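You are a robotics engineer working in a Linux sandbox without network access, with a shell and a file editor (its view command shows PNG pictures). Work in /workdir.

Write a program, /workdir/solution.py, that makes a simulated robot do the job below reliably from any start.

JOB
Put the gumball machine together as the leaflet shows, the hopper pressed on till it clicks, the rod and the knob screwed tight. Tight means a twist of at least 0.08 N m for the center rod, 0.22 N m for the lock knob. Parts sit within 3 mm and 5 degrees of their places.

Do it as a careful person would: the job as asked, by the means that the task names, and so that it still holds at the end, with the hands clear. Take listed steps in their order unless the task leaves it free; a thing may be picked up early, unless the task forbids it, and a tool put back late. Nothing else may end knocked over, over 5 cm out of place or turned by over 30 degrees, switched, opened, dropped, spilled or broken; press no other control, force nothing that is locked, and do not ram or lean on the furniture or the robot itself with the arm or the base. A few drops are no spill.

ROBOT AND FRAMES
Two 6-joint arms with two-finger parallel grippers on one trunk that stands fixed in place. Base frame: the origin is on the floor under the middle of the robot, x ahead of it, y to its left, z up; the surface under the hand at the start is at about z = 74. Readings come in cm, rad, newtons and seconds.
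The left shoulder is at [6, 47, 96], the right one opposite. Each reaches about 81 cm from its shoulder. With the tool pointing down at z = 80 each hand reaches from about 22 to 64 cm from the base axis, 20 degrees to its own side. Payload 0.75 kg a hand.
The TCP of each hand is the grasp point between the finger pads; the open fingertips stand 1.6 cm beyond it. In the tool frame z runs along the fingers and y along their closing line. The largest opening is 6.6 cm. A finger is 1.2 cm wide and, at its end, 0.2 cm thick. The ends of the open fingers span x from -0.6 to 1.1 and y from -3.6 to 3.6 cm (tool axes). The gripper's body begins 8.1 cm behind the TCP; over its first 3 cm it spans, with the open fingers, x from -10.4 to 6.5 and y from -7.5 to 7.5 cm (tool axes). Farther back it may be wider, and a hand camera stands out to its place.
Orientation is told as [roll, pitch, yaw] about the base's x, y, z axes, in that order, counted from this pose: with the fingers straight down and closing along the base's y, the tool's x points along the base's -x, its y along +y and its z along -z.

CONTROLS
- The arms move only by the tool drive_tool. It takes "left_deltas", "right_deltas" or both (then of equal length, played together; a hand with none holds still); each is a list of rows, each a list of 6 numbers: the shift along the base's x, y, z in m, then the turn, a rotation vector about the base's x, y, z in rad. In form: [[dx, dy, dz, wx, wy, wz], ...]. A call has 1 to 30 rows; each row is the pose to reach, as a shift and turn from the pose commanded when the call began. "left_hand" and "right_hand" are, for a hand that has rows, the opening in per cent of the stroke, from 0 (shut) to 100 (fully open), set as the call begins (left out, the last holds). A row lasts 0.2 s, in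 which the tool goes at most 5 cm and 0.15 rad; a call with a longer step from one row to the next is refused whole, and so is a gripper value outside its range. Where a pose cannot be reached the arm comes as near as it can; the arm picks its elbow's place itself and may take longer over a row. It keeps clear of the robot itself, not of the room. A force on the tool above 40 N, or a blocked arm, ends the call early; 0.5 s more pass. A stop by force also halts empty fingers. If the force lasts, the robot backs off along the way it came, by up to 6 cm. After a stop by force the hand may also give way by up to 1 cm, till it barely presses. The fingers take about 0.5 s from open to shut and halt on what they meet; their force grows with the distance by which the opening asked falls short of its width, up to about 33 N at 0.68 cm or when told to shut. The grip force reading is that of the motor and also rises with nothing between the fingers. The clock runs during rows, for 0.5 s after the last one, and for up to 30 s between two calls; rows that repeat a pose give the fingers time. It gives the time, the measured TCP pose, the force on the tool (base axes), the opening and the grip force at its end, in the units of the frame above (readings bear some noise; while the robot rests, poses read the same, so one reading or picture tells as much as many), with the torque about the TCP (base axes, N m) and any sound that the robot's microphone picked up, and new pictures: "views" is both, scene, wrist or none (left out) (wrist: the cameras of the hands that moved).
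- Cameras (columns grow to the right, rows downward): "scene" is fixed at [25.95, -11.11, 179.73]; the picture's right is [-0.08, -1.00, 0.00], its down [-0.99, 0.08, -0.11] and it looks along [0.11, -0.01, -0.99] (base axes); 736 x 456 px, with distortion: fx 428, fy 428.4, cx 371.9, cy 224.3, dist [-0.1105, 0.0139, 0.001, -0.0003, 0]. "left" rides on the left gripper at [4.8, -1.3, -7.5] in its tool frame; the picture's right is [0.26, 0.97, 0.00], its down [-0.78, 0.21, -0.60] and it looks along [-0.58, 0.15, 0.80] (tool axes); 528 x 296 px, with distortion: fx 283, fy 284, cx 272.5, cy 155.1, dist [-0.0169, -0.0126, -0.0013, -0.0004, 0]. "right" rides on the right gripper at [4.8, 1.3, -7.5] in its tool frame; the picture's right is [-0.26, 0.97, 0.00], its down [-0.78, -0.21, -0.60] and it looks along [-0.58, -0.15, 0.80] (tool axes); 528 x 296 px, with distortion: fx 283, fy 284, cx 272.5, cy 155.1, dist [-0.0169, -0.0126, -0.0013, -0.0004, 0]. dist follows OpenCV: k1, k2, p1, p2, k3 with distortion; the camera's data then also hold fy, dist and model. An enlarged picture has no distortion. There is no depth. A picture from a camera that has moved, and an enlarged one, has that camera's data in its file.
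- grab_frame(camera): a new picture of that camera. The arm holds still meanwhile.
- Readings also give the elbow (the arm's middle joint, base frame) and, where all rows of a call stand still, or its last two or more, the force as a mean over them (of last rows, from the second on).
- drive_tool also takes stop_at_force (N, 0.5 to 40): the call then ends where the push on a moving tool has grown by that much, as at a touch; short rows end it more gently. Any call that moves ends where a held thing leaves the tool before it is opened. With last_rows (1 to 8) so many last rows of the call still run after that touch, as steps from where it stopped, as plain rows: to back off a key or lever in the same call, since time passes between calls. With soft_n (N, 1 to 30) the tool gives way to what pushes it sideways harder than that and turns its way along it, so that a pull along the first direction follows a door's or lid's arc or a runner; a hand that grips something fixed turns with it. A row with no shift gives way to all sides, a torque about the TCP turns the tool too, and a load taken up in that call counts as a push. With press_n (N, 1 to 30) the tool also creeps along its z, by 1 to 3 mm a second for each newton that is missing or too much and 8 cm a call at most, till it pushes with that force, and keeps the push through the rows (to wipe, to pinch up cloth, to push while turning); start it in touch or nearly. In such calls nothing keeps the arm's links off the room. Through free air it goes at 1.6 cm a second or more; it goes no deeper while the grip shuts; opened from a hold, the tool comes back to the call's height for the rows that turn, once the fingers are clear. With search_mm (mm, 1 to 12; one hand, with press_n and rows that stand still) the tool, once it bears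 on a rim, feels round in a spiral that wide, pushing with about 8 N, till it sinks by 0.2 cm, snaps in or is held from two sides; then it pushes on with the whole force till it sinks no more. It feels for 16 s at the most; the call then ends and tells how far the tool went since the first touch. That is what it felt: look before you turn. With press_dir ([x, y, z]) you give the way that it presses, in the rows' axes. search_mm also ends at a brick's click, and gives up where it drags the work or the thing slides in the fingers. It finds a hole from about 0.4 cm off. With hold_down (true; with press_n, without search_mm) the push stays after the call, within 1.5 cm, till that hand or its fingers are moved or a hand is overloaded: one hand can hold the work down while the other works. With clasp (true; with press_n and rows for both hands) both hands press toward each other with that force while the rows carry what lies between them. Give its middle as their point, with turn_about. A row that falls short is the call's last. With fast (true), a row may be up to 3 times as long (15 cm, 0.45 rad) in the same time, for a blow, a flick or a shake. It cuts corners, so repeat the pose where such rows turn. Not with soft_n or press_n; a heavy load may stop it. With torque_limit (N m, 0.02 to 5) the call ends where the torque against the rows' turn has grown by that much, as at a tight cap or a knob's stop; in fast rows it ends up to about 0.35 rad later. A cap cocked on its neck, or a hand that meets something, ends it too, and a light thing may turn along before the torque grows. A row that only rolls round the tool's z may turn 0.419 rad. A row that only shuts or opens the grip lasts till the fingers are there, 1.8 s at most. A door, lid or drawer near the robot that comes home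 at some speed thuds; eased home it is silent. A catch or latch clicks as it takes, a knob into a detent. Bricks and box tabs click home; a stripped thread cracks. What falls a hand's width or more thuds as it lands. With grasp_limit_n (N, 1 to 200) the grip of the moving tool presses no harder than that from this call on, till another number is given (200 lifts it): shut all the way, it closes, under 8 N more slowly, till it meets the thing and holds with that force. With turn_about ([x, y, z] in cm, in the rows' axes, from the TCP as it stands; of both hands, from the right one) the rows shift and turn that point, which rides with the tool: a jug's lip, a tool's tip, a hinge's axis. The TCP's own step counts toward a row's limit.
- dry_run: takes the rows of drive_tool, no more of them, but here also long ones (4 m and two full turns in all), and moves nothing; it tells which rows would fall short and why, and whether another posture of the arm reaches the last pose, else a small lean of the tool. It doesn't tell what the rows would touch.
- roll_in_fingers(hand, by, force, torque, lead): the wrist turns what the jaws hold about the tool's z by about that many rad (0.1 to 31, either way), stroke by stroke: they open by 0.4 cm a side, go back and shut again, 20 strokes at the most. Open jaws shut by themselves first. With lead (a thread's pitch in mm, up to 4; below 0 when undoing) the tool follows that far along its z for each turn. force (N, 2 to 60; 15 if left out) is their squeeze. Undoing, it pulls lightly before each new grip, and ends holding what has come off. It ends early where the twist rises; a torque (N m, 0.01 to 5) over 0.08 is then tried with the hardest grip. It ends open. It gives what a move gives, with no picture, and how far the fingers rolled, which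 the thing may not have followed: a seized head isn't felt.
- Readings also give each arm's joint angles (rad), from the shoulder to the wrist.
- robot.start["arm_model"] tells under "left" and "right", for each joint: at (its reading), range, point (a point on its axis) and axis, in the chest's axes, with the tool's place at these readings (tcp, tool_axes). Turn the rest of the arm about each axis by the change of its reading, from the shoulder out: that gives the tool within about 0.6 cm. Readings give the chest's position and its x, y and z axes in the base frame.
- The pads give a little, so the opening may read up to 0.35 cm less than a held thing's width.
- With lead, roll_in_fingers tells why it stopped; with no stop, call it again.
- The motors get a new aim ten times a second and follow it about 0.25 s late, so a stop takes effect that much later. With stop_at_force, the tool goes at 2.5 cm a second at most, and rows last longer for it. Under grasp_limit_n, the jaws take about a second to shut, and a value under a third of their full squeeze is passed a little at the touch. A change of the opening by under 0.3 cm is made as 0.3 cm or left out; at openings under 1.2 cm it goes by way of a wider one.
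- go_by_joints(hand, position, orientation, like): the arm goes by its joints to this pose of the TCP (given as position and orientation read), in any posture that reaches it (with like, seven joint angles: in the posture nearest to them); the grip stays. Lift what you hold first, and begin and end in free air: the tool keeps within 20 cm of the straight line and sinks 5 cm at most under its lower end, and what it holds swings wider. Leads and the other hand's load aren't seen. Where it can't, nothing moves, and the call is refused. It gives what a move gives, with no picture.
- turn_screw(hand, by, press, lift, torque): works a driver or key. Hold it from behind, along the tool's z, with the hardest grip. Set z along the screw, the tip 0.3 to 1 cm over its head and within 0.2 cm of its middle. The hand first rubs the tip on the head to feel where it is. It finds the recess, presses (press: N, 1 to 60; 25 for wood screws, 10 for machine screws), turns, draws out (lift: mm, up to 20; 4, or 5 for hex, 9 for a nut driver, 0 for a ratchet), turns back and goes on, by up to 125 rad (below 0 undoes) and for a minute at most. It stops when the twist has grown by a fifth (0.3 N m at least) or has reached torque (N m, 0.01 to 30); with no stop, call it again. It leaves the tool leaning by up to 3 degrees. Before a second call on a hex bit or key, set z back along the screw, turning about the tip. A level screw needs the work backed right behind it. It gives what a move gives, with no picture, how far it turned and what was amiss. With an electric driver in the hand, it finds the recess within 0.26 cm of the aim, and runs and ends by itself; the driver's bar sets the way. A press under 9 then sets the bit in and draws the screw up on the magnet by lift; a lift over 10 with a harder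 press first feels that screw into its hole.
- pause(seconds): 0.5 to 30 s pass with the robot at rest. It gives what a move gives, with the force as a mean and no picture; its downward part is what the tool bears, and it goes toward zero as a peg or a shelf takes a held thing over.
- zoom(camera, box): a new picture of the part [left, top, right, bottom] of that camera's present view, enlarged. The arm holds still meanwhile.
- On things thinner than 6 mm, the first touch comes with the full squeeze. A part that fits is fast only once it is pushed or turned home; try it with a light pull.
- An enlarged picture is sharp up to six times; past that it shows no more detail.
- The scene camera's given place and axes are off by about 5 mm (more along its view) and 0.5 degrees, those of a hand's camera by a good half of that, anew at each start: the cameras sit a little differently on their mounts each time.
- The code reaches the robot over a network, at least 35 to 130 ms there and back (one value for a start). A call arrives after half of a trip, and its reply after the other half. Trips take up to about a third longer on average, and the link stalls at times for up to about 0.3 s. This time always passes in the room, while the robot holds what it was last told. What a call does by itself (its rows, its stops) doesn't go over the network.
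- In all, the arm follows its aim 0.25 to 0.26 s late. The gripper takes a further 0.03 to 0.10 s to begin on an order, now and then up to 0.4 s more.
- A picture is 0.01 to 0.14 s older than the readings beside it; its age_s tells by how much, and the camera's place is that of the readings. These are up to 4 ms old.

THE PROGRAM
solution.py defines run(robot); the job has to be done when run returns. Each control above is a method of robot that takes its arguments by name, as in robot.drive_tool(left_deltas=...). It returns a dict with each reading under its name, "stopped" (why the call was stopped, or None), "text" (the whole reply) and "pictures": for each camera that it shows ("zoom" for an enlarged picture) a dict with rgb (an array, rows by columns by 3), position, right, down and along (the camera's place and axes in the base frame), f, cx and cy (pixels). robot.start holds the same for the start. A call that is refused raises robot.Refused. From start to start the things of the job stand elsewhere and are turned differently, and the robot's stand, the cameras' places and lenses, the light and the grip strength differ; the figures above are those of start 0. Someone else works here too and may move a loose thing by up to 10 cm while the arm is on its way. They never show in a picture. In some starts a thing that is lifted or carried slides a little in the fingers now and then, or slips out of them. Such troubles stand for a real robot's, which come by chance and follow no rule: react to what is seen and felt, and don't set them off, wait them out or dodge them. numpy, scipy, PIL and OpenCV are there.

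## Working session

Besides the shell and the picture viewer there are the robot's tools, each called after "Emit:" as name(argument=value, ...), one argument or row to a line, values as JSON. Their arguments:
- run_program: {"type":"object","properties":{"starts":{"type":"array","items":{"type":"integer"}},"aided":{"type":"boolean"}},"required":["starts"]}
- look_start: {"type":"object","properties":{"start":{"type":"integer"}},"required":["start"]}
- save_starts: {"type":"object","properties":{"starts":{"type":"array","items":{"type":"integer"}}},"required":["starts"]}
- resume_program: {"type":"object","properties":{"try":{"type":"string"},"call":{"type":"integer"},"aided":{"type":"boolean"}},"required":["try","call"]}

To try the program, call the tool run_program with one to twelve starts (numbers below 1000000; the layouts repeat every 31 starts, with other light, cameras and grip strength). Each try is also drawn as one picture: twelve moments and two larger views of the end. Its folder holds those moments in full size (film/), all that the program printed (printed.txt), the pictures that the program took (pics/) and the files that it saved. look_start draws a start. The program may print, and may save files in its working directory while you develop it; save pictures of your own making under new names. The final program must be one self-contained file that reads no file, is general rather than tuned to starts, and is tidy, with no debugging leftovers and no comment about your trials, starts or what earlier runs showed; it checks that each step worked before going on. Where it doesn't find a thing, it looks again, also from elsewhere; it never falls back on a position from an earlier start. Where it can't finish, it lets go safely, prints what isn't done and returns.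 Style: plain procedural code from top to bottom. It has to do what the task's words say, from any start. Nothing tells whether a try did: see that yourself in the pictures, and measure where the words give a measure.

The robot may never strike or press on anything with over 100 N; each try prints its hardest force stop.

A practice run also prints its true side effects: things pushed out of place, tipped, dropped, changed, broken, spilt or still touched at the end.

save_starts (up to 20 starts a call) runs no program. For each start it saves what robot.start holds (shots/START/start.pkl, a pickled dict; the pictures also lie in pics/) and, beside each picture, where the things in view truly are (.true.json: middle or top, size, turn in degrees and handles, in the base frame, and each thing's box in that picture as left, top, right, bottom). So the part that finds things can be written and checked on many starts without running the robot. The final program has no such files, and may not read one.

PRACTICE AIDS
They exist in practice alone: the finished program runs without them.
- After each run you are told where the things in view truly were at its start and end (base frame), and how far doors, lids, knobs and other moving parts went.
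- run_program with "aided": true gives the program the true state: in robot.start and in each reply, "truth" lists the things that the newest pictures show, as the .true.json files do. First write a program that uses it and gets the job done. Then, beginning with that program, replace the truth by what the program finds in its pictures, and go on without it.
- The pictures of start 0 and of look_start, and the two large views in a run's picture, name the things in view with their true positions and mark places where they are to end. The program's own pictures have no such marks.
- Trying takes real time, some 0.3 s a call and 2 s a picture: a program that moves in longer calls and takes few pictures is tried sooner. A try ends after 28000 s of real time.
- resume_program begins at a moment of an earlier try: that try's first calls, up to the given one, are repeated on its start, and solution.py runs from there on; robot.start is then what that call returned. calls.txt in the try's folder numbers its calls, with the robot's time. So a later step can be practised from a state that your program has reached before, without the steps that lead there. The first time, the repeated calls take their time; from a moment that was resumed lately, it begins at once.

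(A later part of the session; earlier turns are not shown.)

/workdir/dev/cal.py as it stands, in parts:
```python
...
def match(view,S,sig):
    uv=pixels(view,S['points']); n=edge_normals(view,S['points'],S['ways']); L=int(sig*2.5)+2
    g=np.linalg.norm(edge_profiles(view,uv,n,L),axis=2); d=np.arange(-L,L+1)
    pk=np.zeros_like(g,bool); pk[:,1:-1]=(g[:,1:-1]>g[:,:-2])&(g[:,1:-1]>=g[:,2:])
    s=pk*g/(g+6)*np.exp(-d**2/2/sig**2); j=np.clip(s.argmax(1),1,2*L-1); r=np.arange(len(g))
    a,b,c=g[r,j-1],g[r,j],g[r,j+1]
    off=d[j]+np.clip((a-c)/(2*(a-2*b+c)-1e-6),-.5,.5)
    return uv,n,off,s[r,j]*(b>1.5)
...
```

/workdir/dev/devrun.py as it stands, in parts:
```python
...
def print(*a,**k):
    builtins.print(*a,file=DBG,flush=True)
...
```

```bash
cd /workdir; cat > /tmp/ov2.py <<'E'
import re,glob,collections,numpy as np
D=collections.defaultdict(list); W=[]
order='base cup mechanism hopper wheel plate rod globe ring lid knob'.split()
for f in sorted(glob.glob('/workdir/runs/0[67]*_start*/dbg.txt')):
    if '068_start39' in f: continue
    L=open(f).read().split('\n')
    for i,l in enumerate(L):
        o=re.match(r'\s+obs\d+ #\d+ (\w+) (\w+) n(\d+) m([\d.]+) s(\d+)',l)
        if o and o[1]!='scene': D[o[2]].append(float(o[4]))
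        m=re.match(r'\s+(lined|other side|lowered|inspected) (\w+) ',l)
        if m:
            name=m[2]; j=i-1; obs=[]
            while L[j].lstrip().startswith(('obs','SLID')):
                o=re.match(r'\s+obs\d+ #\d+ (\w+) (\w+) n(\d+) m([\d.]+) s(\d+)',L[j])
                if o and o[2]!=name: obs.append((o[1],o[2],int(o[3]),float(o[4]),int(o[5])))
                j-=1
            best=max([o[3] for o in obs if o[4]<40]+[0])
            W.append((best,f.split('/')[-2],m[1],name,obs[::-1]))
bins=[0,.1,.15,.2,.24,.28,.32,.36,.4,.45,.5,.6,1]
print(bins)
for n in order: print(n.ljust(10),np.histogram(D[n],bins)[0])
W.sort(key=lambda r:r[0]); print(len(W))
for r in W[:14]: print(str(r)[:260])
print(np.percentile([r[0] for r in W],[1,2,5,10,50]))
E
dev/py /tmp/ov2.py
```

```text
[0, 0.1, 0.15, 0.2, 0.24, 0.28, 0.32, 0.36, 0.4, 0.45, 0.5, 0.6, 1]
base       [ 112   23   35   14   16   11    8   26   63  108  719 1255]
cup        [ 19  31  17  29  61 101 190 286 428 335 368 182]
mechanism  [  24   15   13   18   16    7   12    9   15   82  822 1341]
hopper     [  97   57   87   63   69   65   50   79  131  223 1081 1710]
wheel      [ 59  44  45  55  86 120 147 159 188 196 535 853]
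plate      [218 157 107  84  73  89 121 157 251 323 592 524]
rod        [   3    2   11   13   15   32   34   38   65  105  530 1813]
globe      [  0   2   6  17  30  86 139 173 329 331 418 205]
ring       [  3   1   7  15   3   5   1   2  20 189 643 316]
lid        [   1    0    3    0    0    0    0    0    1    0   90 1377]
knob       [  1   2   8  29  75 153 137 163 133 176 223  96]
1834
(0.07, '071_start37', 'inspected', 'rod', [('right', 'plate', 247, 0.05, 1), ('right', 'wheel', 219, 0.07, 1), ('right', 'hopper', 299, 0.07, 1), ('left', 'plate', 170, 0.03, 1), ('left', 'hopper', 304, 0.02, 0)])
(0.27, '060_start15', 'lined', 'rod', [('right', 'plate', 251, 0.07, 0), ('right', 'wheel', 171, 0.1, 8), ('right', 'hopper', 263, 0.2, 7), ('right', 'base', 54, 0.27, 10), ('left', 'hopper', 230, 0.15, 0), ('left', 'wheel', 56, 0.1, 0), ('left', 'plate', 185,
(0.36, '060_start15', 'lined', 'rod', [('right', 'plate', 253, 0.05, 1), ('right', 'wheel', 166, 0.09, 2), ('right', 'hopper', 265, 0.36, 2), ('right', 'base', 54, 0.09, 0), ('left', 'hopper', 235, 0.14, 4), ('left', 'wheel', 49, 0.03, 0), ('left', 'plate', 18
(0.37, '060_start15', 'lined', 'rod', [('right', 'plate', 251, 0.09, 1), ('right', 'wheel', 180, 0.11, 1), ('right', 'hopper', 285, 0.37, 12), ('right', 'base', 56, 0.19, 8), ('left', 'hopper', 235, 0.15, 0), ('left', 'wheel', 46, 0.02, 0), ('left', 'plate', 1
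(0.41, '060_start15', 'lined', 'rod', [('right', 'plate', 242, 0.11, 0), ('right', 'wheel', 154, 0.12, 3), ('right', 'hopper', 262, 0.27, 3), ('right', 'base', 102, 0.41, 15), ('left', 'base', 18, 0.16, 0), ('left', 'hopper', 228, 0.14, 0), ('left', 'wheel', 3
(0.42, '060_start15', 'lined', 'rod', [('right', 'plate', 248, 0.15, 1), ('right', 'wheel', 176, 0.21, 1), ('right', 'hopper', 255, 0.32, 1), ('right', 'base', 114, 0.42, 4), ('left', 'base', 50, 0.37, 0), ('left', 'hopper', 244, 0.21, 2), ('left', 'wheel', 60
(0.42, '060_start15', 'other side', 'rod', [('right', 'plate', 237, 0.06, 0), ('right', 'wheel', 171, 0.05, 0), ('right', 'hopper', 254, 0.18, 1), ('right', 'base', 101, 0.42, 1), ('left', 'hopper', 241, 0.16, 6), ('left', 'wheel', 45, 0.01, 0), ('left', 'plat
(0.42, '068_start44', 'lowered', 'mechanism', [('right', 'cup', 171, 0.41, 3), ('right', 'base', 184, 0.36, 4), ('left', 'base', 628, 0.42, 0)])
(0.42, '068_start44', 'inspected', 'mechanism', [('right', 'cup', 205, 0.26, 5), ('right', 'base', 234, 0.38, 1), ('left', 'base', 635, 0.42, 0)])
(0.43, '060_start15', 'lowered', 'rod', [('right', 'plate', 239, 0.14, 2), ('right', 'wheel', 116, 0.21, 12), ('right', 'hopper', 250, 0.26, 7), ('right', 'base', 111, 0.43, 8), ('left', 'base', 18, 0.01, 0), ('left', 'hopper', 239, 0.21, 4), ('left', 'wheel',
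(0.43, '060_start15', 'lined', 'rod', [('right', 'plate', 245, 0.11, 1), ('right', 'wheel', 182, 0.12, 4), ('right', 'hopper', 251, 0.25, 1), ('right', 'base', 103, 0.43, 6), ('left', 'base', 34, 0.25, 1), ('left', 'hopper', 214, 0.18, 1), ('left', 'wheel', 50
(0.43, '060_start15', 'lowered', 'rod', [('right', 'plate', 238, 0.11, 0), ('right', 'wheel', 170, 0.09, 3), ('right', 'hopper', 247, 0.25, 2), ('right', 'base', 103, 0.43, 7), ('left', 'base', 47, 0.3, 16), ('left', 'hopper', 242, 0.16, 1), ('left', 'wheel', 
(0.43, '060_start23', 'inspected', 'mechanism', [('right', 'cup', 223, 0.34, 3), ('right', 'base', 280, 0.43, 2), ('left', 'cup', 23, 0.23, 0), ('left', 'base', 570, 0.43, 1)])
(0.44, '060_start10', 'lowered', 'mechanism', [('right', 'cup', 192, 0.39, 3), ('right', 'base', 173, 0.42, 4), ('left', 'base', 622, 0.44, 0)])
[0.4433 0.49   0.53   0.57   0.69  ]
```

```bash
cd /workdir; cat > /tmp/ov3.py <<'E'
import re,glob,collections,numpy as np
rows=[]
for f in sorted(glob.glob('/workdir/runs/0[567]*_start*/dbg.txt')):
    L=open(f).read().split('\n')
    for i,l in enumerate(L):
        m=re.match(r'\s+pick miss \[(.*)\]',l)
        if m:
            j=i-1; obs=[]
            while L[j].lstrip().startswith(('obs','cup merits','#')) and len(obs)<8:
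                o=re.match(r'\s+obs\d+ #(\d+) (left|right) (\w+) n(\d+) m([\d.]+) s(\d+)',L[j])
                if o: obs.append((o[2],o[3],int(o[4]),float(o[5]),int(o[6])))
                elif 'none' in L[j] and 'scene' not in L[j]: obs.append(('?','?',0,0,0))
                j-=1
            w=[x for x in L[i+1:i+4] if 'width' in x]
            fail=any('come between' in x for x in L[i+1:i+5])
            obs=obs[::-1]
            if len(obs)>=4: rows.append((f.split('/')[-2],obs[0][1],obs[0][0],[o[3] for o in obs],np.array(m[1].split(),float),w[0].split()[-1] if w else '',fail))
print(len(rows))
for n in 'base cup mechanism hopper wheel plate rod globe ring lid knob'.split():
    R=[r for r in rows if r[1]==n]
    print(n,len(R),'3rd',np.sort([r[3][-2] for r in R])[:5],'4th',np.sort([r[3][-1] for r in R])[:5])
print('big misses')
for r in rows:
    if np.linalg.norm(r[4][:3])>2.5 or r[6]: print(r)
E
dev/py /tmp/ov3.py
```

```text
484
base 35 3rd [0.25 0.53 0.54 0.54 0.58] 4th [0.2  0.51 0.53 0.54 0.56]
cup 56 3rd [0.47 0.48 0.49 0.49 0.49] 4th [0.45 0.45 0.46 0.46 0.46]
mechanism 75 3rd [0.48 0.56 0.56 0.58 0.58] 4th [0.48 0.59 0.59 0.6  0.6 ]
hopper 45 3rd [0.55 0.55 0.56 0.6  0.6 ] 4th [0.49 0.51 0.51 0.52 0.54]
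wheel 42 3rd [0.54 0.57 0.59 0.59 0.63] 4th [0.38 0.41 0.47 0.5  0.51]
plate 53 3rd [0.39 0.39 0.42 0.44 0.45] 4th [0.37 0.38 0.39 0.4  0.41]
rod 35 3rd [0.33 0.49 0.5  0.52 0.53] 4th [0.39 0.51 0.6  0.61 0.62]
globe 35 3rd [0.26 0.29 0.29 0.33 0.44] 4th [0.22 0.26 0.27 0.36 0.41]
ring 35 3rd [0.46 0.47 0.48 0.52 0.52] 4th [0.41 0.43 0.44 0.45 0.45]
lid 31 3rd [0.61 0.65 0.65 0.65 0.66] 4th [0.63 0.64 0.64 0.67 0.68]
knob 42 3rd [0.38 0.39 0.4  0.43 0.43] 4th [0.38 0.38 0.39 0.39 0.39]
big misses
('056_start30', 'rod', 'right', [0.55, 0.52, 0.54, 0.51], array([-0.3,  0.2,  1.2,  0. ,  0.1, -0.1]), '0.0', True)
('060_start10', 'base', 'right', [0.57, 0.58, 0.54, 0.59], array([-2. , -2.2, -3.5, -0.1,  0.3, -0.3]), '0.58', False)
('060_start10', 'cup', 'right', [0.56, 0.62, 0.61, 0.49, 0.58, 0.56], array([-0.6,  0.7,  2.6,  0.2, -0.1,  0.1]), '4.88', False)
('060_start12', 'hopper', 'left', [0.68, 0.67, 0.67, 0.61], array([ 2.7, -1.2,  2.8, -0.3, -0.4,  0. ]), '0.9', False)
('060_start12', 'hopper', 'right', [0.6, 0.6, 0.56, 0.63], array([ 0. , -0.8, -2.7, -0.2, -0. , -0. ]), '0.94', False)
('060_start12', 'wheel', 'right', [0.77, 0.77, 0.68, 0.56], array([-0.3,  0.7,  0.1,  0.1, -0.2,  0.4]), '0.0', True)
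('060_start15', 'globe', 'left', [0.33, 0.32, 0.29, 0.27], array([ 0.6, -0.5,  1.7,  0.1, -0.2,  0.1]), '0.0', True)
('060_start15', 'globe', 'left', [0.33, 0.31, 0.26, 0.22], array([ 0.3,  0.7, -0.3,  0. ,  0.1,  0.2]), '0.0', True)
('060_start15', 'globe', 'left', [0.34, 0.32, 0.29, 0.26], array([-0.3, -0.5,  0.3, -0.1,  0. ,  0. ]), '0.0', True)
('060_start17', 'cup', 'right', [0.68, 0.62, 0.61, 0.46, 0.53, 0.54], array([ 1. , -2.5, -2.2, -0.2,  0.1, -0.1]), '4.9', False)
('060_start17', 'hopper', 'right', [0.63, 0.63, 0.61, 0.49], array([-1.1, -0.3, -2.8, -0.1,  0.4, -0.1]), '0.94', False)
('060_start18', 'base', 'right', [0.66, 0.64, 0.66, 0.58], array([-1.1, -2.3, -3.3, -0.3,  0.4,  0. ]), '0.59', False)
('060_start18', 'mechanism', 'left', [0.67, 0.67, 0.65, 0.64], array([-0.7,  1.2, -2.2,  0.1,  0.1, -0. ]), '2.31', False)
('060_start18', 'rod', 'right', [0.62, 0.61, 0.61, 0.68], array([-0.8, -0.2, -3.2, -0. ,  0.2,  0. ]), '1.28', False)
('060_start23', 'plate', 'left', [0.64, 0.62, 0.55, 0.54], array([-1.3, -0.7, -0.8,  0. ,  0. ,  0.2]), '2.9', True)
('060_start23', 'plate', 'left', [0.6, 0.57, 0.52, 0.54], array([ 1.5, -0.4,  0.3,  0.3, -0.3,  0. ]), '0.0', True)
('060_start23', 'plate', 'right', [0.65, 0.64, 0.59, 0.56], array([ 2.7,  2. ,  5.1,  0.3, -0.3, -0.1]), '3.17', False)
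('060_start25', 'cup', 'right', [0.55, 0.54, 0.54, 0.47, 0.5, 0.46], array([-0.3, -2.9, -6.7, -0.5,  0.3,  0.1]), '0.18', False)
('060_start27', 'hopper', 'right', [0.7, 0.68, 0.61, 0.59], array([ 1.9,  1.1,  3.9,  0.1, -0.5,  0.2]), '0.93', False)
('060_start29', 'base', 'right', [0.62, 0.62, 0.62, 0.65], array([-0.3, -1.1, -3.5, -0.2,  0.1,  0.2]), '0.57', False)
('060_start29', 'cup', 'right', [0.73, 0.67, 0.65, 0.46, 0.58, 0.61], array([-1.1, -0.1, -3.2, -0.3,  0.1, -0. ]), '4.9', False)
('060_start29', 'mechanism', 'left', [0.7, 0.7, 0.7, 0.73], array([ 2. ,  0.7,  5.8, -0.1, -0.4, -0.2]), '5.54', False)
('060_start29', 'mechanism', 'right', [0.69, 0.67, 0.68, 0.64], array([-0.1, -2.2, -3.6, -0.4,  0. ,  0.2]), '2.3', False)
('060_start29', 'hopper', 'right', [0.57, 0.57, 0.6, 0.61], array([ 0.6,  1.6,  3.1,  0.1, -0.3, -0.1]), '0.92', False)
('060_start29', 'plate', 'left', [0.69, 0.68, 0.63, 0.62], array([-2. ,  2.1, -1. ,  0.1,  0.3, -0. ]), '3.2', False)
('060_start29', 'globe', 'right', [0.48, 0.47, 0.5, 0.48], array([ 1.6, -0.9,  3.4,  0.1, -0.5,  0.2]), '0.28', False)
('060_start29', 'globe', 'left', [0.37, 0.34, 0.33, 0.36], array([ 0.6, -0.7,  8.1, -0.2, -0.5, -0.2]), '0.0', True)
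('062_start15', 'rod', 'right', [0.65, 0.61, 0.59, 0.66], array([-1.8, -1.2, -5. , -0.5,  0.4, -0.2]), '1.29', False)
('062_start25', 'rod', 'right', [0.65, 0.62, 0.62, 0.65], array([-3. , -2.5, -8.8, -0.6,  0.7, -0.2]), '1.3', False)
('062_start29', 'mechanism', 'left', [0.69, 0.7, 0.72, 0.72], array([ 7. ,  4.2, 11.6, -0.4, -1. ,  0.3]), '0.0', True)
('062_start29', 'hopper', 'left', [0.6, 0.63, 0.66, 0.65], array([-1.9,  0.3, -1.7,  0.2,  0.4,  0.1]), '0.94', False)
('062_start29', 'hopper', 'right', [0.64, 0.63, 0.64, 0.59], array([ 1.5, -1.4, -1.6, -0.3,  0. ,  0.2]), '0.92', False)
('062_start29', 'rod', 'right', [0.59, 0.62, 0.61, 0.65], array([ 0.1,  1.2,  2.9,  0.1, -0.1, -0.1]), '1.31', False)
('068_start104', 'rod', 'right', [0.69, 0.67, 0.59, 0.61], array([-1.3, -1.6, -5.8, -0.3,  0.4,  0.1]), '1.29', False)
('068_start34', 'hopper', 'right', [0.66, 0.65, 0.62, 0.51], array([-0.4, -1.6, -2.3, -0.4,  0.3,  0. ]), '0.91', False)
('068_start34', 'plate', 'right', [0.63, 0.62, 0.57, 0.54], array([-0.4,  0.3, -0.2, -0.1,  0.2, -0.1]), '2.91', True)
('068_start36', 'hopper', 'right', [0.67, 0.68, 0.71, 0.67], array([ 1.7,  0.7,  6.3,  0.4, -0.1,  0.1]), '0.92', False)
('068_start37', 'wheel', 'left', [0.79, 0.78, 0.77, 0.7], array([-1.9, -0.5, -1.6,  0. ,  0.2,  0.2]), '2.08', False)
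('068_start39', 'mechanism', 'right', [0.68, 0.64, 0.65, 0.62], array([-0.3, -1.2, -2.7, -0.2,  0.2, -0.1]), '2.3', False)
('068_start40', 'base', 'right', [0.63, 0.61, 0.25, 0.2], array([ 0.2,  0.5, -0.3,  0. ,  0.1, -0.1]), '0.0', True)
('068_start40', 'cup', 'right', [0.58, 0.6, 0.58, 0.48, 0.55, 0.48], array([-2.1, -2. , -6.7, -0.3,  0.5,  0. ]), '0.18', False)
('068_start44', 'base', 'right', [0.61, 0.58, 0.6, 0.62], array([-1.6, -1.5, -2.2, -0.1,  0.3,  0.2]), '0.57', False)
('068_start44', 'hopper', 'right', [0.64, 0.63, 0.65, 0.6], array([-1.2, -0.5, -2.2, -0. ,  0.3, -0.1]), '0.92', False)
('068_start50', 'rod', 'right', [0.65, 0.64, 0.6, 0.69], array([-1.2, -0.9, -3.7, -0.2,  0.4,  0.1]), '1.28', False)
```

```bash
cd /workdir; cat dev/cl.py; grep -n -B12 "pick miss \[ *-3. *-2.5 -8.8" runs/062_start25/dbg.txt | cut -c1-200; grep -n -B12 "pick miss \[ *1.7 *0.7 *6.3" runs/068_start36/dbg.txt | cut -c1-200;  grep -n -B12 "pick miss \[ *7. *4.2 11.6" runs/062_start29/dbg.txt | cut -c1-300
```

```text
import pickle,sys,numpy as np
np.set_printoptions(precision=2,suppress=True,linewidth=200)
L=pickle.load(open('/workdir/runs/%s/log.pkl'%sys.argv[1],'rb'))['log']
a,b=int(sys.argv[2]),int(sys.argv[3])
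for i in range(a-1,min(b,len(L))):
    n,kw,r=L[i]
    if n in('zoom','grab_frame'): print(i+1,n,kw.get('camera')); continue
    h='left' if 'left_deltas' in kw or kw.get('hand')=='left' else 'right'
    rows=kw.get(h+'_deltas')
    print(i+1,n[:5],h,len(rows) if rows else '',np.array(rows[-1])*[100,100,100,1,1,1] if rows else '',{k:v for k,v in kw.items() if 'deltas' not in k and k not in('position','orientation')} or '',r.get(h+'_position'),np.array(r.get(h+'_joint angles')),np.array(r.get(h+'_ft_force')).round(0),r.get('heard') or '',r['stopped'] or '')
    if len(sys.argv)>4: print(r['text'])
826-CHECKPOINT rod 610
827-   obs633 #617 scene base n85 m0.58 s2 [-0.3  1.   2.9  0.   0.   0.1]
828-   obs634 #617 scene globe n500 m0.52 s0 [-1.4  0.7  0.9 -0.  -0.  -0. ]
829-   obs635 #617 scene ring n193 m0.76 s2 [  6.2  -6.7 -15.2   0.    0.   -0.2]
830-   obs636 #617 scene lid n160 m0.73 s1 [-2.2  2.9  7.5 -0.   0.   0.2]
831-   obs637 #617 scene knob none
832-   obs638 #618 scene knob n77 m0.71 s0 [ 0.7  0.3 -1.8 -0.   0.  -0.1]
833-   fetch rod 1.8 19
834-   obs639 #620 right rod n240 m0.65 s3 [ 3.5  3.3  0.6  0.1 -0.1 -2.2]
835-   obs640 #621 right rod n328 m0.62 s1 [-0.6  0.1  0.9 -0.  -0.1  0. ]
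836-   obs641 #623 right rod n220 m0.62 s10 [ 0.2 -0.1 -0.3 -0.4 -1.3  0.2]
837-   obs642 #628 right rod n363 m0.65 s2 [ 1.1 -0.3 -0.6  0.   0.1  0.1]
838:   pick miss [-3.  -2.5 -8.8 -0.6  0.7 -0.2]
344-   obs252 #315 scene wheel n147 m0.82 s1 [-1.1  0.6  2.9  0.  -0.   0. ]
345-   obs253 #315 scene plate n89 m0.55 s1 [-3.8 -1.2  5.3  0.  -0.   0.1]
346-   obs254 #315 scene globe n476 m0.55 s3 [  7.2  -0.5 -16.8   0.    0.   -0.1]
347-   obs255 #315 scene ring n146 m0.76 s15 [ 17.1 -13.7 -22.1  -0.    0.   -0. ]
348-   obs256 #315 scene lid n103 m0.85 s1 [-2.2  1.8  8.3  0.   0.  -0.1]
349-   obs257 #315 scene knob none
350-   obs258 #316 scene knob n64 m0.78 s0 [ 0.6  0.3 -1.5 -0.   0.   0. ]
351-   fetch hopper 0.7 0
352-   obs259 #318 right hopper n393 m0.67 s0 [-0.6  0.2 -0.7 -0.1  0.1 -0.1]
353-   obs260 #319 right hopper n389 m0.68 s1 [ 0.3  0.3 -0.7 -0.   0.   0.1]
354-   obs261 #321 right hopper n505 m0.71 s1 [ 0.8  0.1 -0.1 -0.   0.1 -0. ]
355-   obs262 #325 right hopper n420 m0.67 s1 [-0.3 -0.1  0.   0.1  0.  -0. ]
356:   pick miss [ 1.7  0.7  6.3  0.4 -0.1  0.1]
173-   obs125 #164 scene wheel n159 m0.88 s1 [-1.3  0.8  5.8 -0.  -0.   0. ]
174-   obs126 #164 scene plate n99 m0.56 s0 [-0.5 -0.   1.2  0.  -0.  -0. ]
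175-   obs127 #164 scene globe n500 m0.50 s4 [  4.8  -5.2 -15.6   0.    0.   -0.2]
176-   obs128 #164 scene ring n139 m0.80 s1 [ 0.8  0.6 -4.5 -0.  -0.   0.1]
177-   obs129 #164 scene lid n106 m0.80 s2 [ 0.2  3.5  7.8  0.  -0.   0.1]
178-   obs130 #164 scene knob none
179-   obs131 #165 scene knob n88 m0.68 s3 [-3.7 -5.5 -1.  -0.   0.  -1.4]
180-   relay mechanism 2.6 left [31.   0.5] 10
181-   obs132 #167 left mechanism n293 m0.69 s1 [-0.9  0.6  2.1 -0.1 -0.   0. ]
182-   obs133 #168 left mechanism n296 m0.70 s1 [-0.5  1.3  1.8  0.   0.  -0.1]
183-   obs134 #170 left mechanism n300 m0.72 s5 [ 0.7  0.3  1.2  0.1 -0.  -0.1]
184-   obs135 #174 left mechanism n300 m0.72 s1 [-0.3  0.6  0.8  0.  -0.1  0. ]
185:   pick miss [ 7.   4.2 11.6 -0.4 -1.   0.3]
```

```bash
cd /workdir; dev/py dev/cl.py 062_start25 622 634; echo; dev/py dev/cl.py 068_start36 320 331; echo; dev/py dev/cl.py 062_start29 169 180
```

```text
622 drive right 6 [ 6.75 -1.23 -0.26  0.01 -0.2  -0.05]  [63.33, -17.36, 88.48] [ 0.54  1.07  0.    0.44 -0.2   1.37  0.58] [-5. -3. -1.]  
623 zoom right
624 drive right 2 [0. 0. 0. 0. 0. 0.] {'right_hand': 69.54545454545455} [63.39, -17.36, 88.05] [ 0.54  1.06  0.    0.46 -0.2   1.35  0.59] [2. 2. 2.]  
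625 drive right 8 [-0.56 -0.23 -0.55 -0.02 -0.01  0.02]  [62.69, -17.67, 87.07] [ 0.55  1.    0.    0.61 -0.23  1.27  0.6 ] [-2. -1.  0.]  
626 drive right 9 [ 0.25  0.15  1.31  0.01 -0.02 -0.01]  [63.04, -17.52, 89.59] [ 0.55  0.98  0.    0.57 -0.23  1.3   0.59] [-1. -0.  2.]  
627 drive right 12 [ 0.28  0.12 -8.15  0.    0.01 -0.  ]  [63.22, -17.44, 81.32] [ 0.55  1.06  0.    0.69 -0.24  1.11  0.64] [-4. -2.  1.]  
628 zoom right
629 drive right 8 [ 0.03 -0.05 -0.66 -0.    0.01  0.01]  [63.4, -17.38, 80.94] [ 0.54  1.08  0.    0.67 -0.24  1.11  0.63] [0. 1. 1.]  
630 drive right 8 [-0.15 -0.11 -0.33 -0.    0.   -0.  ]  [63.19, -17.59, 80.19] [ 0.54  1.08  0.    0.69 -0.24  1.1   0.63] [-3. -2.  1.]  
631 drive right 8 [ 0.02  0.04  0.2  -0.   -0.   -0.  ]  [63.25, -17.48, 80.4] [ 0.54  1.08  0.    0.68 -0.24  1.1   0.63] [0. 0. 2.]  
632 drive right 8 [-0.01 -0.01  0.09  0.    0.   -0.  ]  [62.93, -17.75, 79.71] [ 0.54  1.08  0.    0.7  -0.24  1.1   0.64] [-2. -0.  0.]  
633 drive right 6 [0. 0. 0. 0. 0. 0.] {'grasp_limit_n': 200, 'right_hand': 0.0} [62.84, -17.54, 79.75] [ 0.55  1.08  0.    0.7  -0.24  1.1   0.64] [-4. -0.  1.]  
634 drive right 6 [ 0.    0.38  5.89  0.02 -0.02 -0.  ]  [62.63, -17.55, 83.05] [ 0.55  1.04  0.    0.66 -0.22  1.19  0.62] [ 1. -1. -2.]  

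320 drive right 9 [ 4.62  4.11 -7.48 -0.01  0.   -0.01]  [30.82, 6.8, 81.44] [ 1.15  1.11  0.    0.55 -0.04  1.49  0.07] [-1. -3.  0.]  
321 zoom right
322 drive right 2 [0. 0. 0. 0. 0. 0.] {'right_hand': 46.36363636363637} [30.88, 6.81, 81.27] [ 1.15  1.11  0.    0.55 -0.04  1.49  0.07] [-2. -7.  1.]  
323 drive right 9 [ 0.01  0.33  0.37  0.01 -0.01 -0.  ]  [30.88, 7.32, 81.81] [ 1.15  1.13  0.    0.5  -0.04  1.51  0.07] [1. 2. 1.]  
324 drive right 8 [-0.05 -0.04 -4.42 -0.   -0.    0.  ]  [30.97, 7.19, 77.47] [ 1.15  1.17  0.    0.56 -0.04  1.41  0.07] [-1. -0.  1.]  
325 zoom right
326 drive right 8 [-0.17  0.02 -0.36  0.    0.   -0.  ]  [30.55, 7.16, 76.52] [ 1.16  1.17  0.    0.59 -0.04  1.38  0.08] [1. 3. 4.]  
327 drive right 8 [ 0.2   0.03  0.52  0.   -0.    0.  ]  [30.73, 7.14, 77.0] [ 1.16  1.17  0.    0.58 -0.04  1.39  0.07] [-1. -4.  1.]  
328 drive right 8 [ 0.02  0.03  0.05  0.   -0.   -0.  ]  [30.74, 7.08, 76.81] [ 1.16  1.17  0.    0.59 -0.04  1.38  0.07] [-0. -0.  0.]  
329 drive right 8 [ 0.01  0.06  0.14  0.   -0.   -0.  ]  [30.94, 7.28, 77.73] [ 1.15  1.16  0.    0.58 -0.04  1.4   0.07] [-2. -3.  0.]  
330 drive right 6 [0. 0. 0. 0. 0. 0.] {'grasp_limit_n': 200, 'right_hand': 0.0} [30.98, 7.31, 77.72] [ 1.15  1.16  0.    0.58 -0.04  1.39  0.07] [-1.  0.  7.]  
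331 drive right 6 [ 0.31  0.45  6.49  0.04 -0.02 -0.  ]  [30.95, 7.21, 80.93] [ 1.15  1.13  0.    0.52 -0.04  1.48  0.07] [ 1.  3. -4.]  

169 drive left 7 [ 1.39 -3.2  -2.49 -0.02  0.    0.01]  [54.5, 7.99, 81.25] [ 0.64  1.12  0.    0.55  0.12  1.34 -0.79] [-5.  5.  0.]  
170 zoom left
171 drive left 2 [0. 0. 0. 0. 0. 0.] {'left_hand': 100.0} [54.51, 7.97, 81.25] [ 0.64  1.12  0.    0.55  0.12  1.34 -0.79] [-5.  5.  1.]  
172 drive left 9 [ 0.33 -0.04  0.52 -0.   -0.01 -0.  ]  [54.95, 7.92, 81.86] [ 0.64  1.12  0.    0.53  0.12  1.34 -0.79] [ 2. -1.  0.]  
173 drive left 6 [-0.   -0.01 -2.5   0.    0.   -0.01]  [54.92, 7.82, 79.26] [ 0.64  1.16  0.    0.54  0.12  1.3  -0.8 ] [-6.  4.  1.]  
174 zoom left
175 drive left 8 [-0.02  0.11 -0.2   0.    0.    0.02]  [55.51, 8.3, 80.27] [ 0.63  1.13  0.    0.56  0.12  1.29 -0.8 ] [-4.  5.  7.]  
176 drive left 8 [-0.56 -0.3  -1.07  0.01  0.01 -0.01]  [54.15, 7.86, 77.66] [ 0.65  1.16  0.    0.58  0.12  1.27 -0.79] [-4.  4.  0.]  
177 drive left 8 [ 0.36  0.06  0.71 -0.01 -0.01  0.  ]  [54.81, 7.82, 78.68] [ 0.64  1.16  0.    0.56  0.12  1.28 -0.8 ] [ 2. -2.  1.]  
178 drive left 8 [ 0.04  0.07  0.19 -0.   -0.    0.  ]  [55.59, 8.38, 80.24] [ 0.63  1.13  0.    0.56  0.12  1.28 -0.8 ] [ 3.  3. 16.]  
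179 drive left 6 [0. 0. 0. 0. 0. 0.] {'grasp_limit_n': 200, 'left_hand': 0.0} [54.9, 7.42, 80.19] [ 0.64  1.14  0.    0.55  0.13  1.29 -0.8 ] [ 2. -2. 15.]  
180 drive left 4 [0. 0. 0. 0. 0. 0.] {'left_hand': 12.121212121212121} [54.93, 7.42, 80.22] [ 0.64  1.13  0.    0.55  0.13  1.28 -0.8 ] [ 4. -4.  4.]  
```

```bash
cd /workdir; sed -e 's/if o and o\[2\]!=name/if o and o[1]=="left" and o[2]!=name/' /tmp/ov.py > /tmp/ov4.py; dev/py /tmp/ov4.py | head -16 | cut -c1-250; cat dev/sub.py
```

```text
306
(0.05, 0.05, '068_start39', 'mechanism', '-5.   0.4', [('left', 'base', 395, 0.05, 1), ('left', 'cup', 139, 0.02, 1)])
(0.05, 0.05, '068_start39', 'hopper', '-0.2  0.2', [('left', 'base', 284, 0.05, 7), ('left', 'mechanism', 60, 0.03, 1)])
(0.1, 0.1, '068_start39', 'cup', ' 0.2 -0.1', [('left', 'base', 345, 0.1, 7)])
(0.19, 0.15, '068_start39', 'plate', '-0.3  0.1', [('left', 'base', 183, 0.15, 29), ('left', 'mechanism', 37, 0.01, 0), ('left', 'hopper', 309, 0.19, 4), ('left', 'wheel', 59, 0.15, 8)])
(0.21, 0.14, '068_start39', 'wheel', '-0.3  0.8', [('left', 'base', 165, 0.14, 25), ('left', 'mechanism', 33, 0.01, 0), ('left', 'hopper', 336, 0.21, 4)])
(0.21, 0.04, '068_start39', 'rod', '-0.5  0.2', [('left', 'base', 145, 0.04, 2), ('left', 'mechanism', 21, 0.03, 0), ('left', 'hopper', 250, 0.21, 1), ('left', 'plate', 19, 0.01, 0)])
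(0.24, 0.15, '068_start39', 'ring', '-0.3  0.1', [('left', 'base', 98, 0.15, 3), ('left', 'mechanism', 39, 0.03, 1), ('left', 'hopper', 278, 0.15, 0), ('left', 'plate', 66, 0.03, 0), ('left', 'rod', 148, 0.24, 3), ('left', 'globe', 344, 0.28, 1)])
(0.25, 0.25, '068_start39', 'cup', '-2.2 -8.9', [('left', 'base', 309, 0.25, 10)])
(0.26, 0, '068_start39', 'lid', '-0.2  0.1', [('left', 'mechanism', 43, 0.03, 0), ('left', 'hopper', 327, 0.14, 2), ('left', 'plate', 77, 0.03, 0), ('left', 'rod', 113, 0.26, 3), ('left', 'globe', 137, 0.24, 8), ('left', 'ring', 291, 0.05, 0)])
(0.3, 0.12, '068_start39', 'hopper', '-0.2 -0.2', [('left', 'base', 308, 0.12, 22), ('left', 'mechanism', 158, 0.3, 4)])
(0.31, 0.01, '068_start39', 'knob', '-0.6  0.1', [('left', 'base', 18, 0.01, 0), ('left', 'mechanism', 124, 0.12, 8), ('left', 'hopper', 312, 0.14, 2), ('left', 'plate', 71, 0.02, 0), ('left', 'rod', 85, 0.31, 9), ('left', 'globe', 146, 0.34, 0), ('l
(0.38, 0.15, '068_start39', 'globe', '-0.2  0.2', [('left', 'base', 133, 0.15, 20), ('left', 'mechanism', 22, 0.02, 0), ('left', 'hopper', 260, 0.25, 6), ('left', 'plate', 33, 0.03, 0), ('left', 'rod', 144, 0.38, 3)])
(0.5, 0.5, '062_start33', 'hopper', '-0.1  0.3', '')
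(0.53, 0.53, '060_start18', 'mechanism', '2.7 4.4', '')
(0.53, 0.53, '068_start42', 'mechanism', '-5.1  0.8', '')
def sub(p,a,b,n=1):
    p='/workdir/src/'+p if '/' not in p else p
    s=open(p).read(); assert s.count(a)==n,(p,a,s.count(a)); open(p,'w').write(s.replace(a,b))
```

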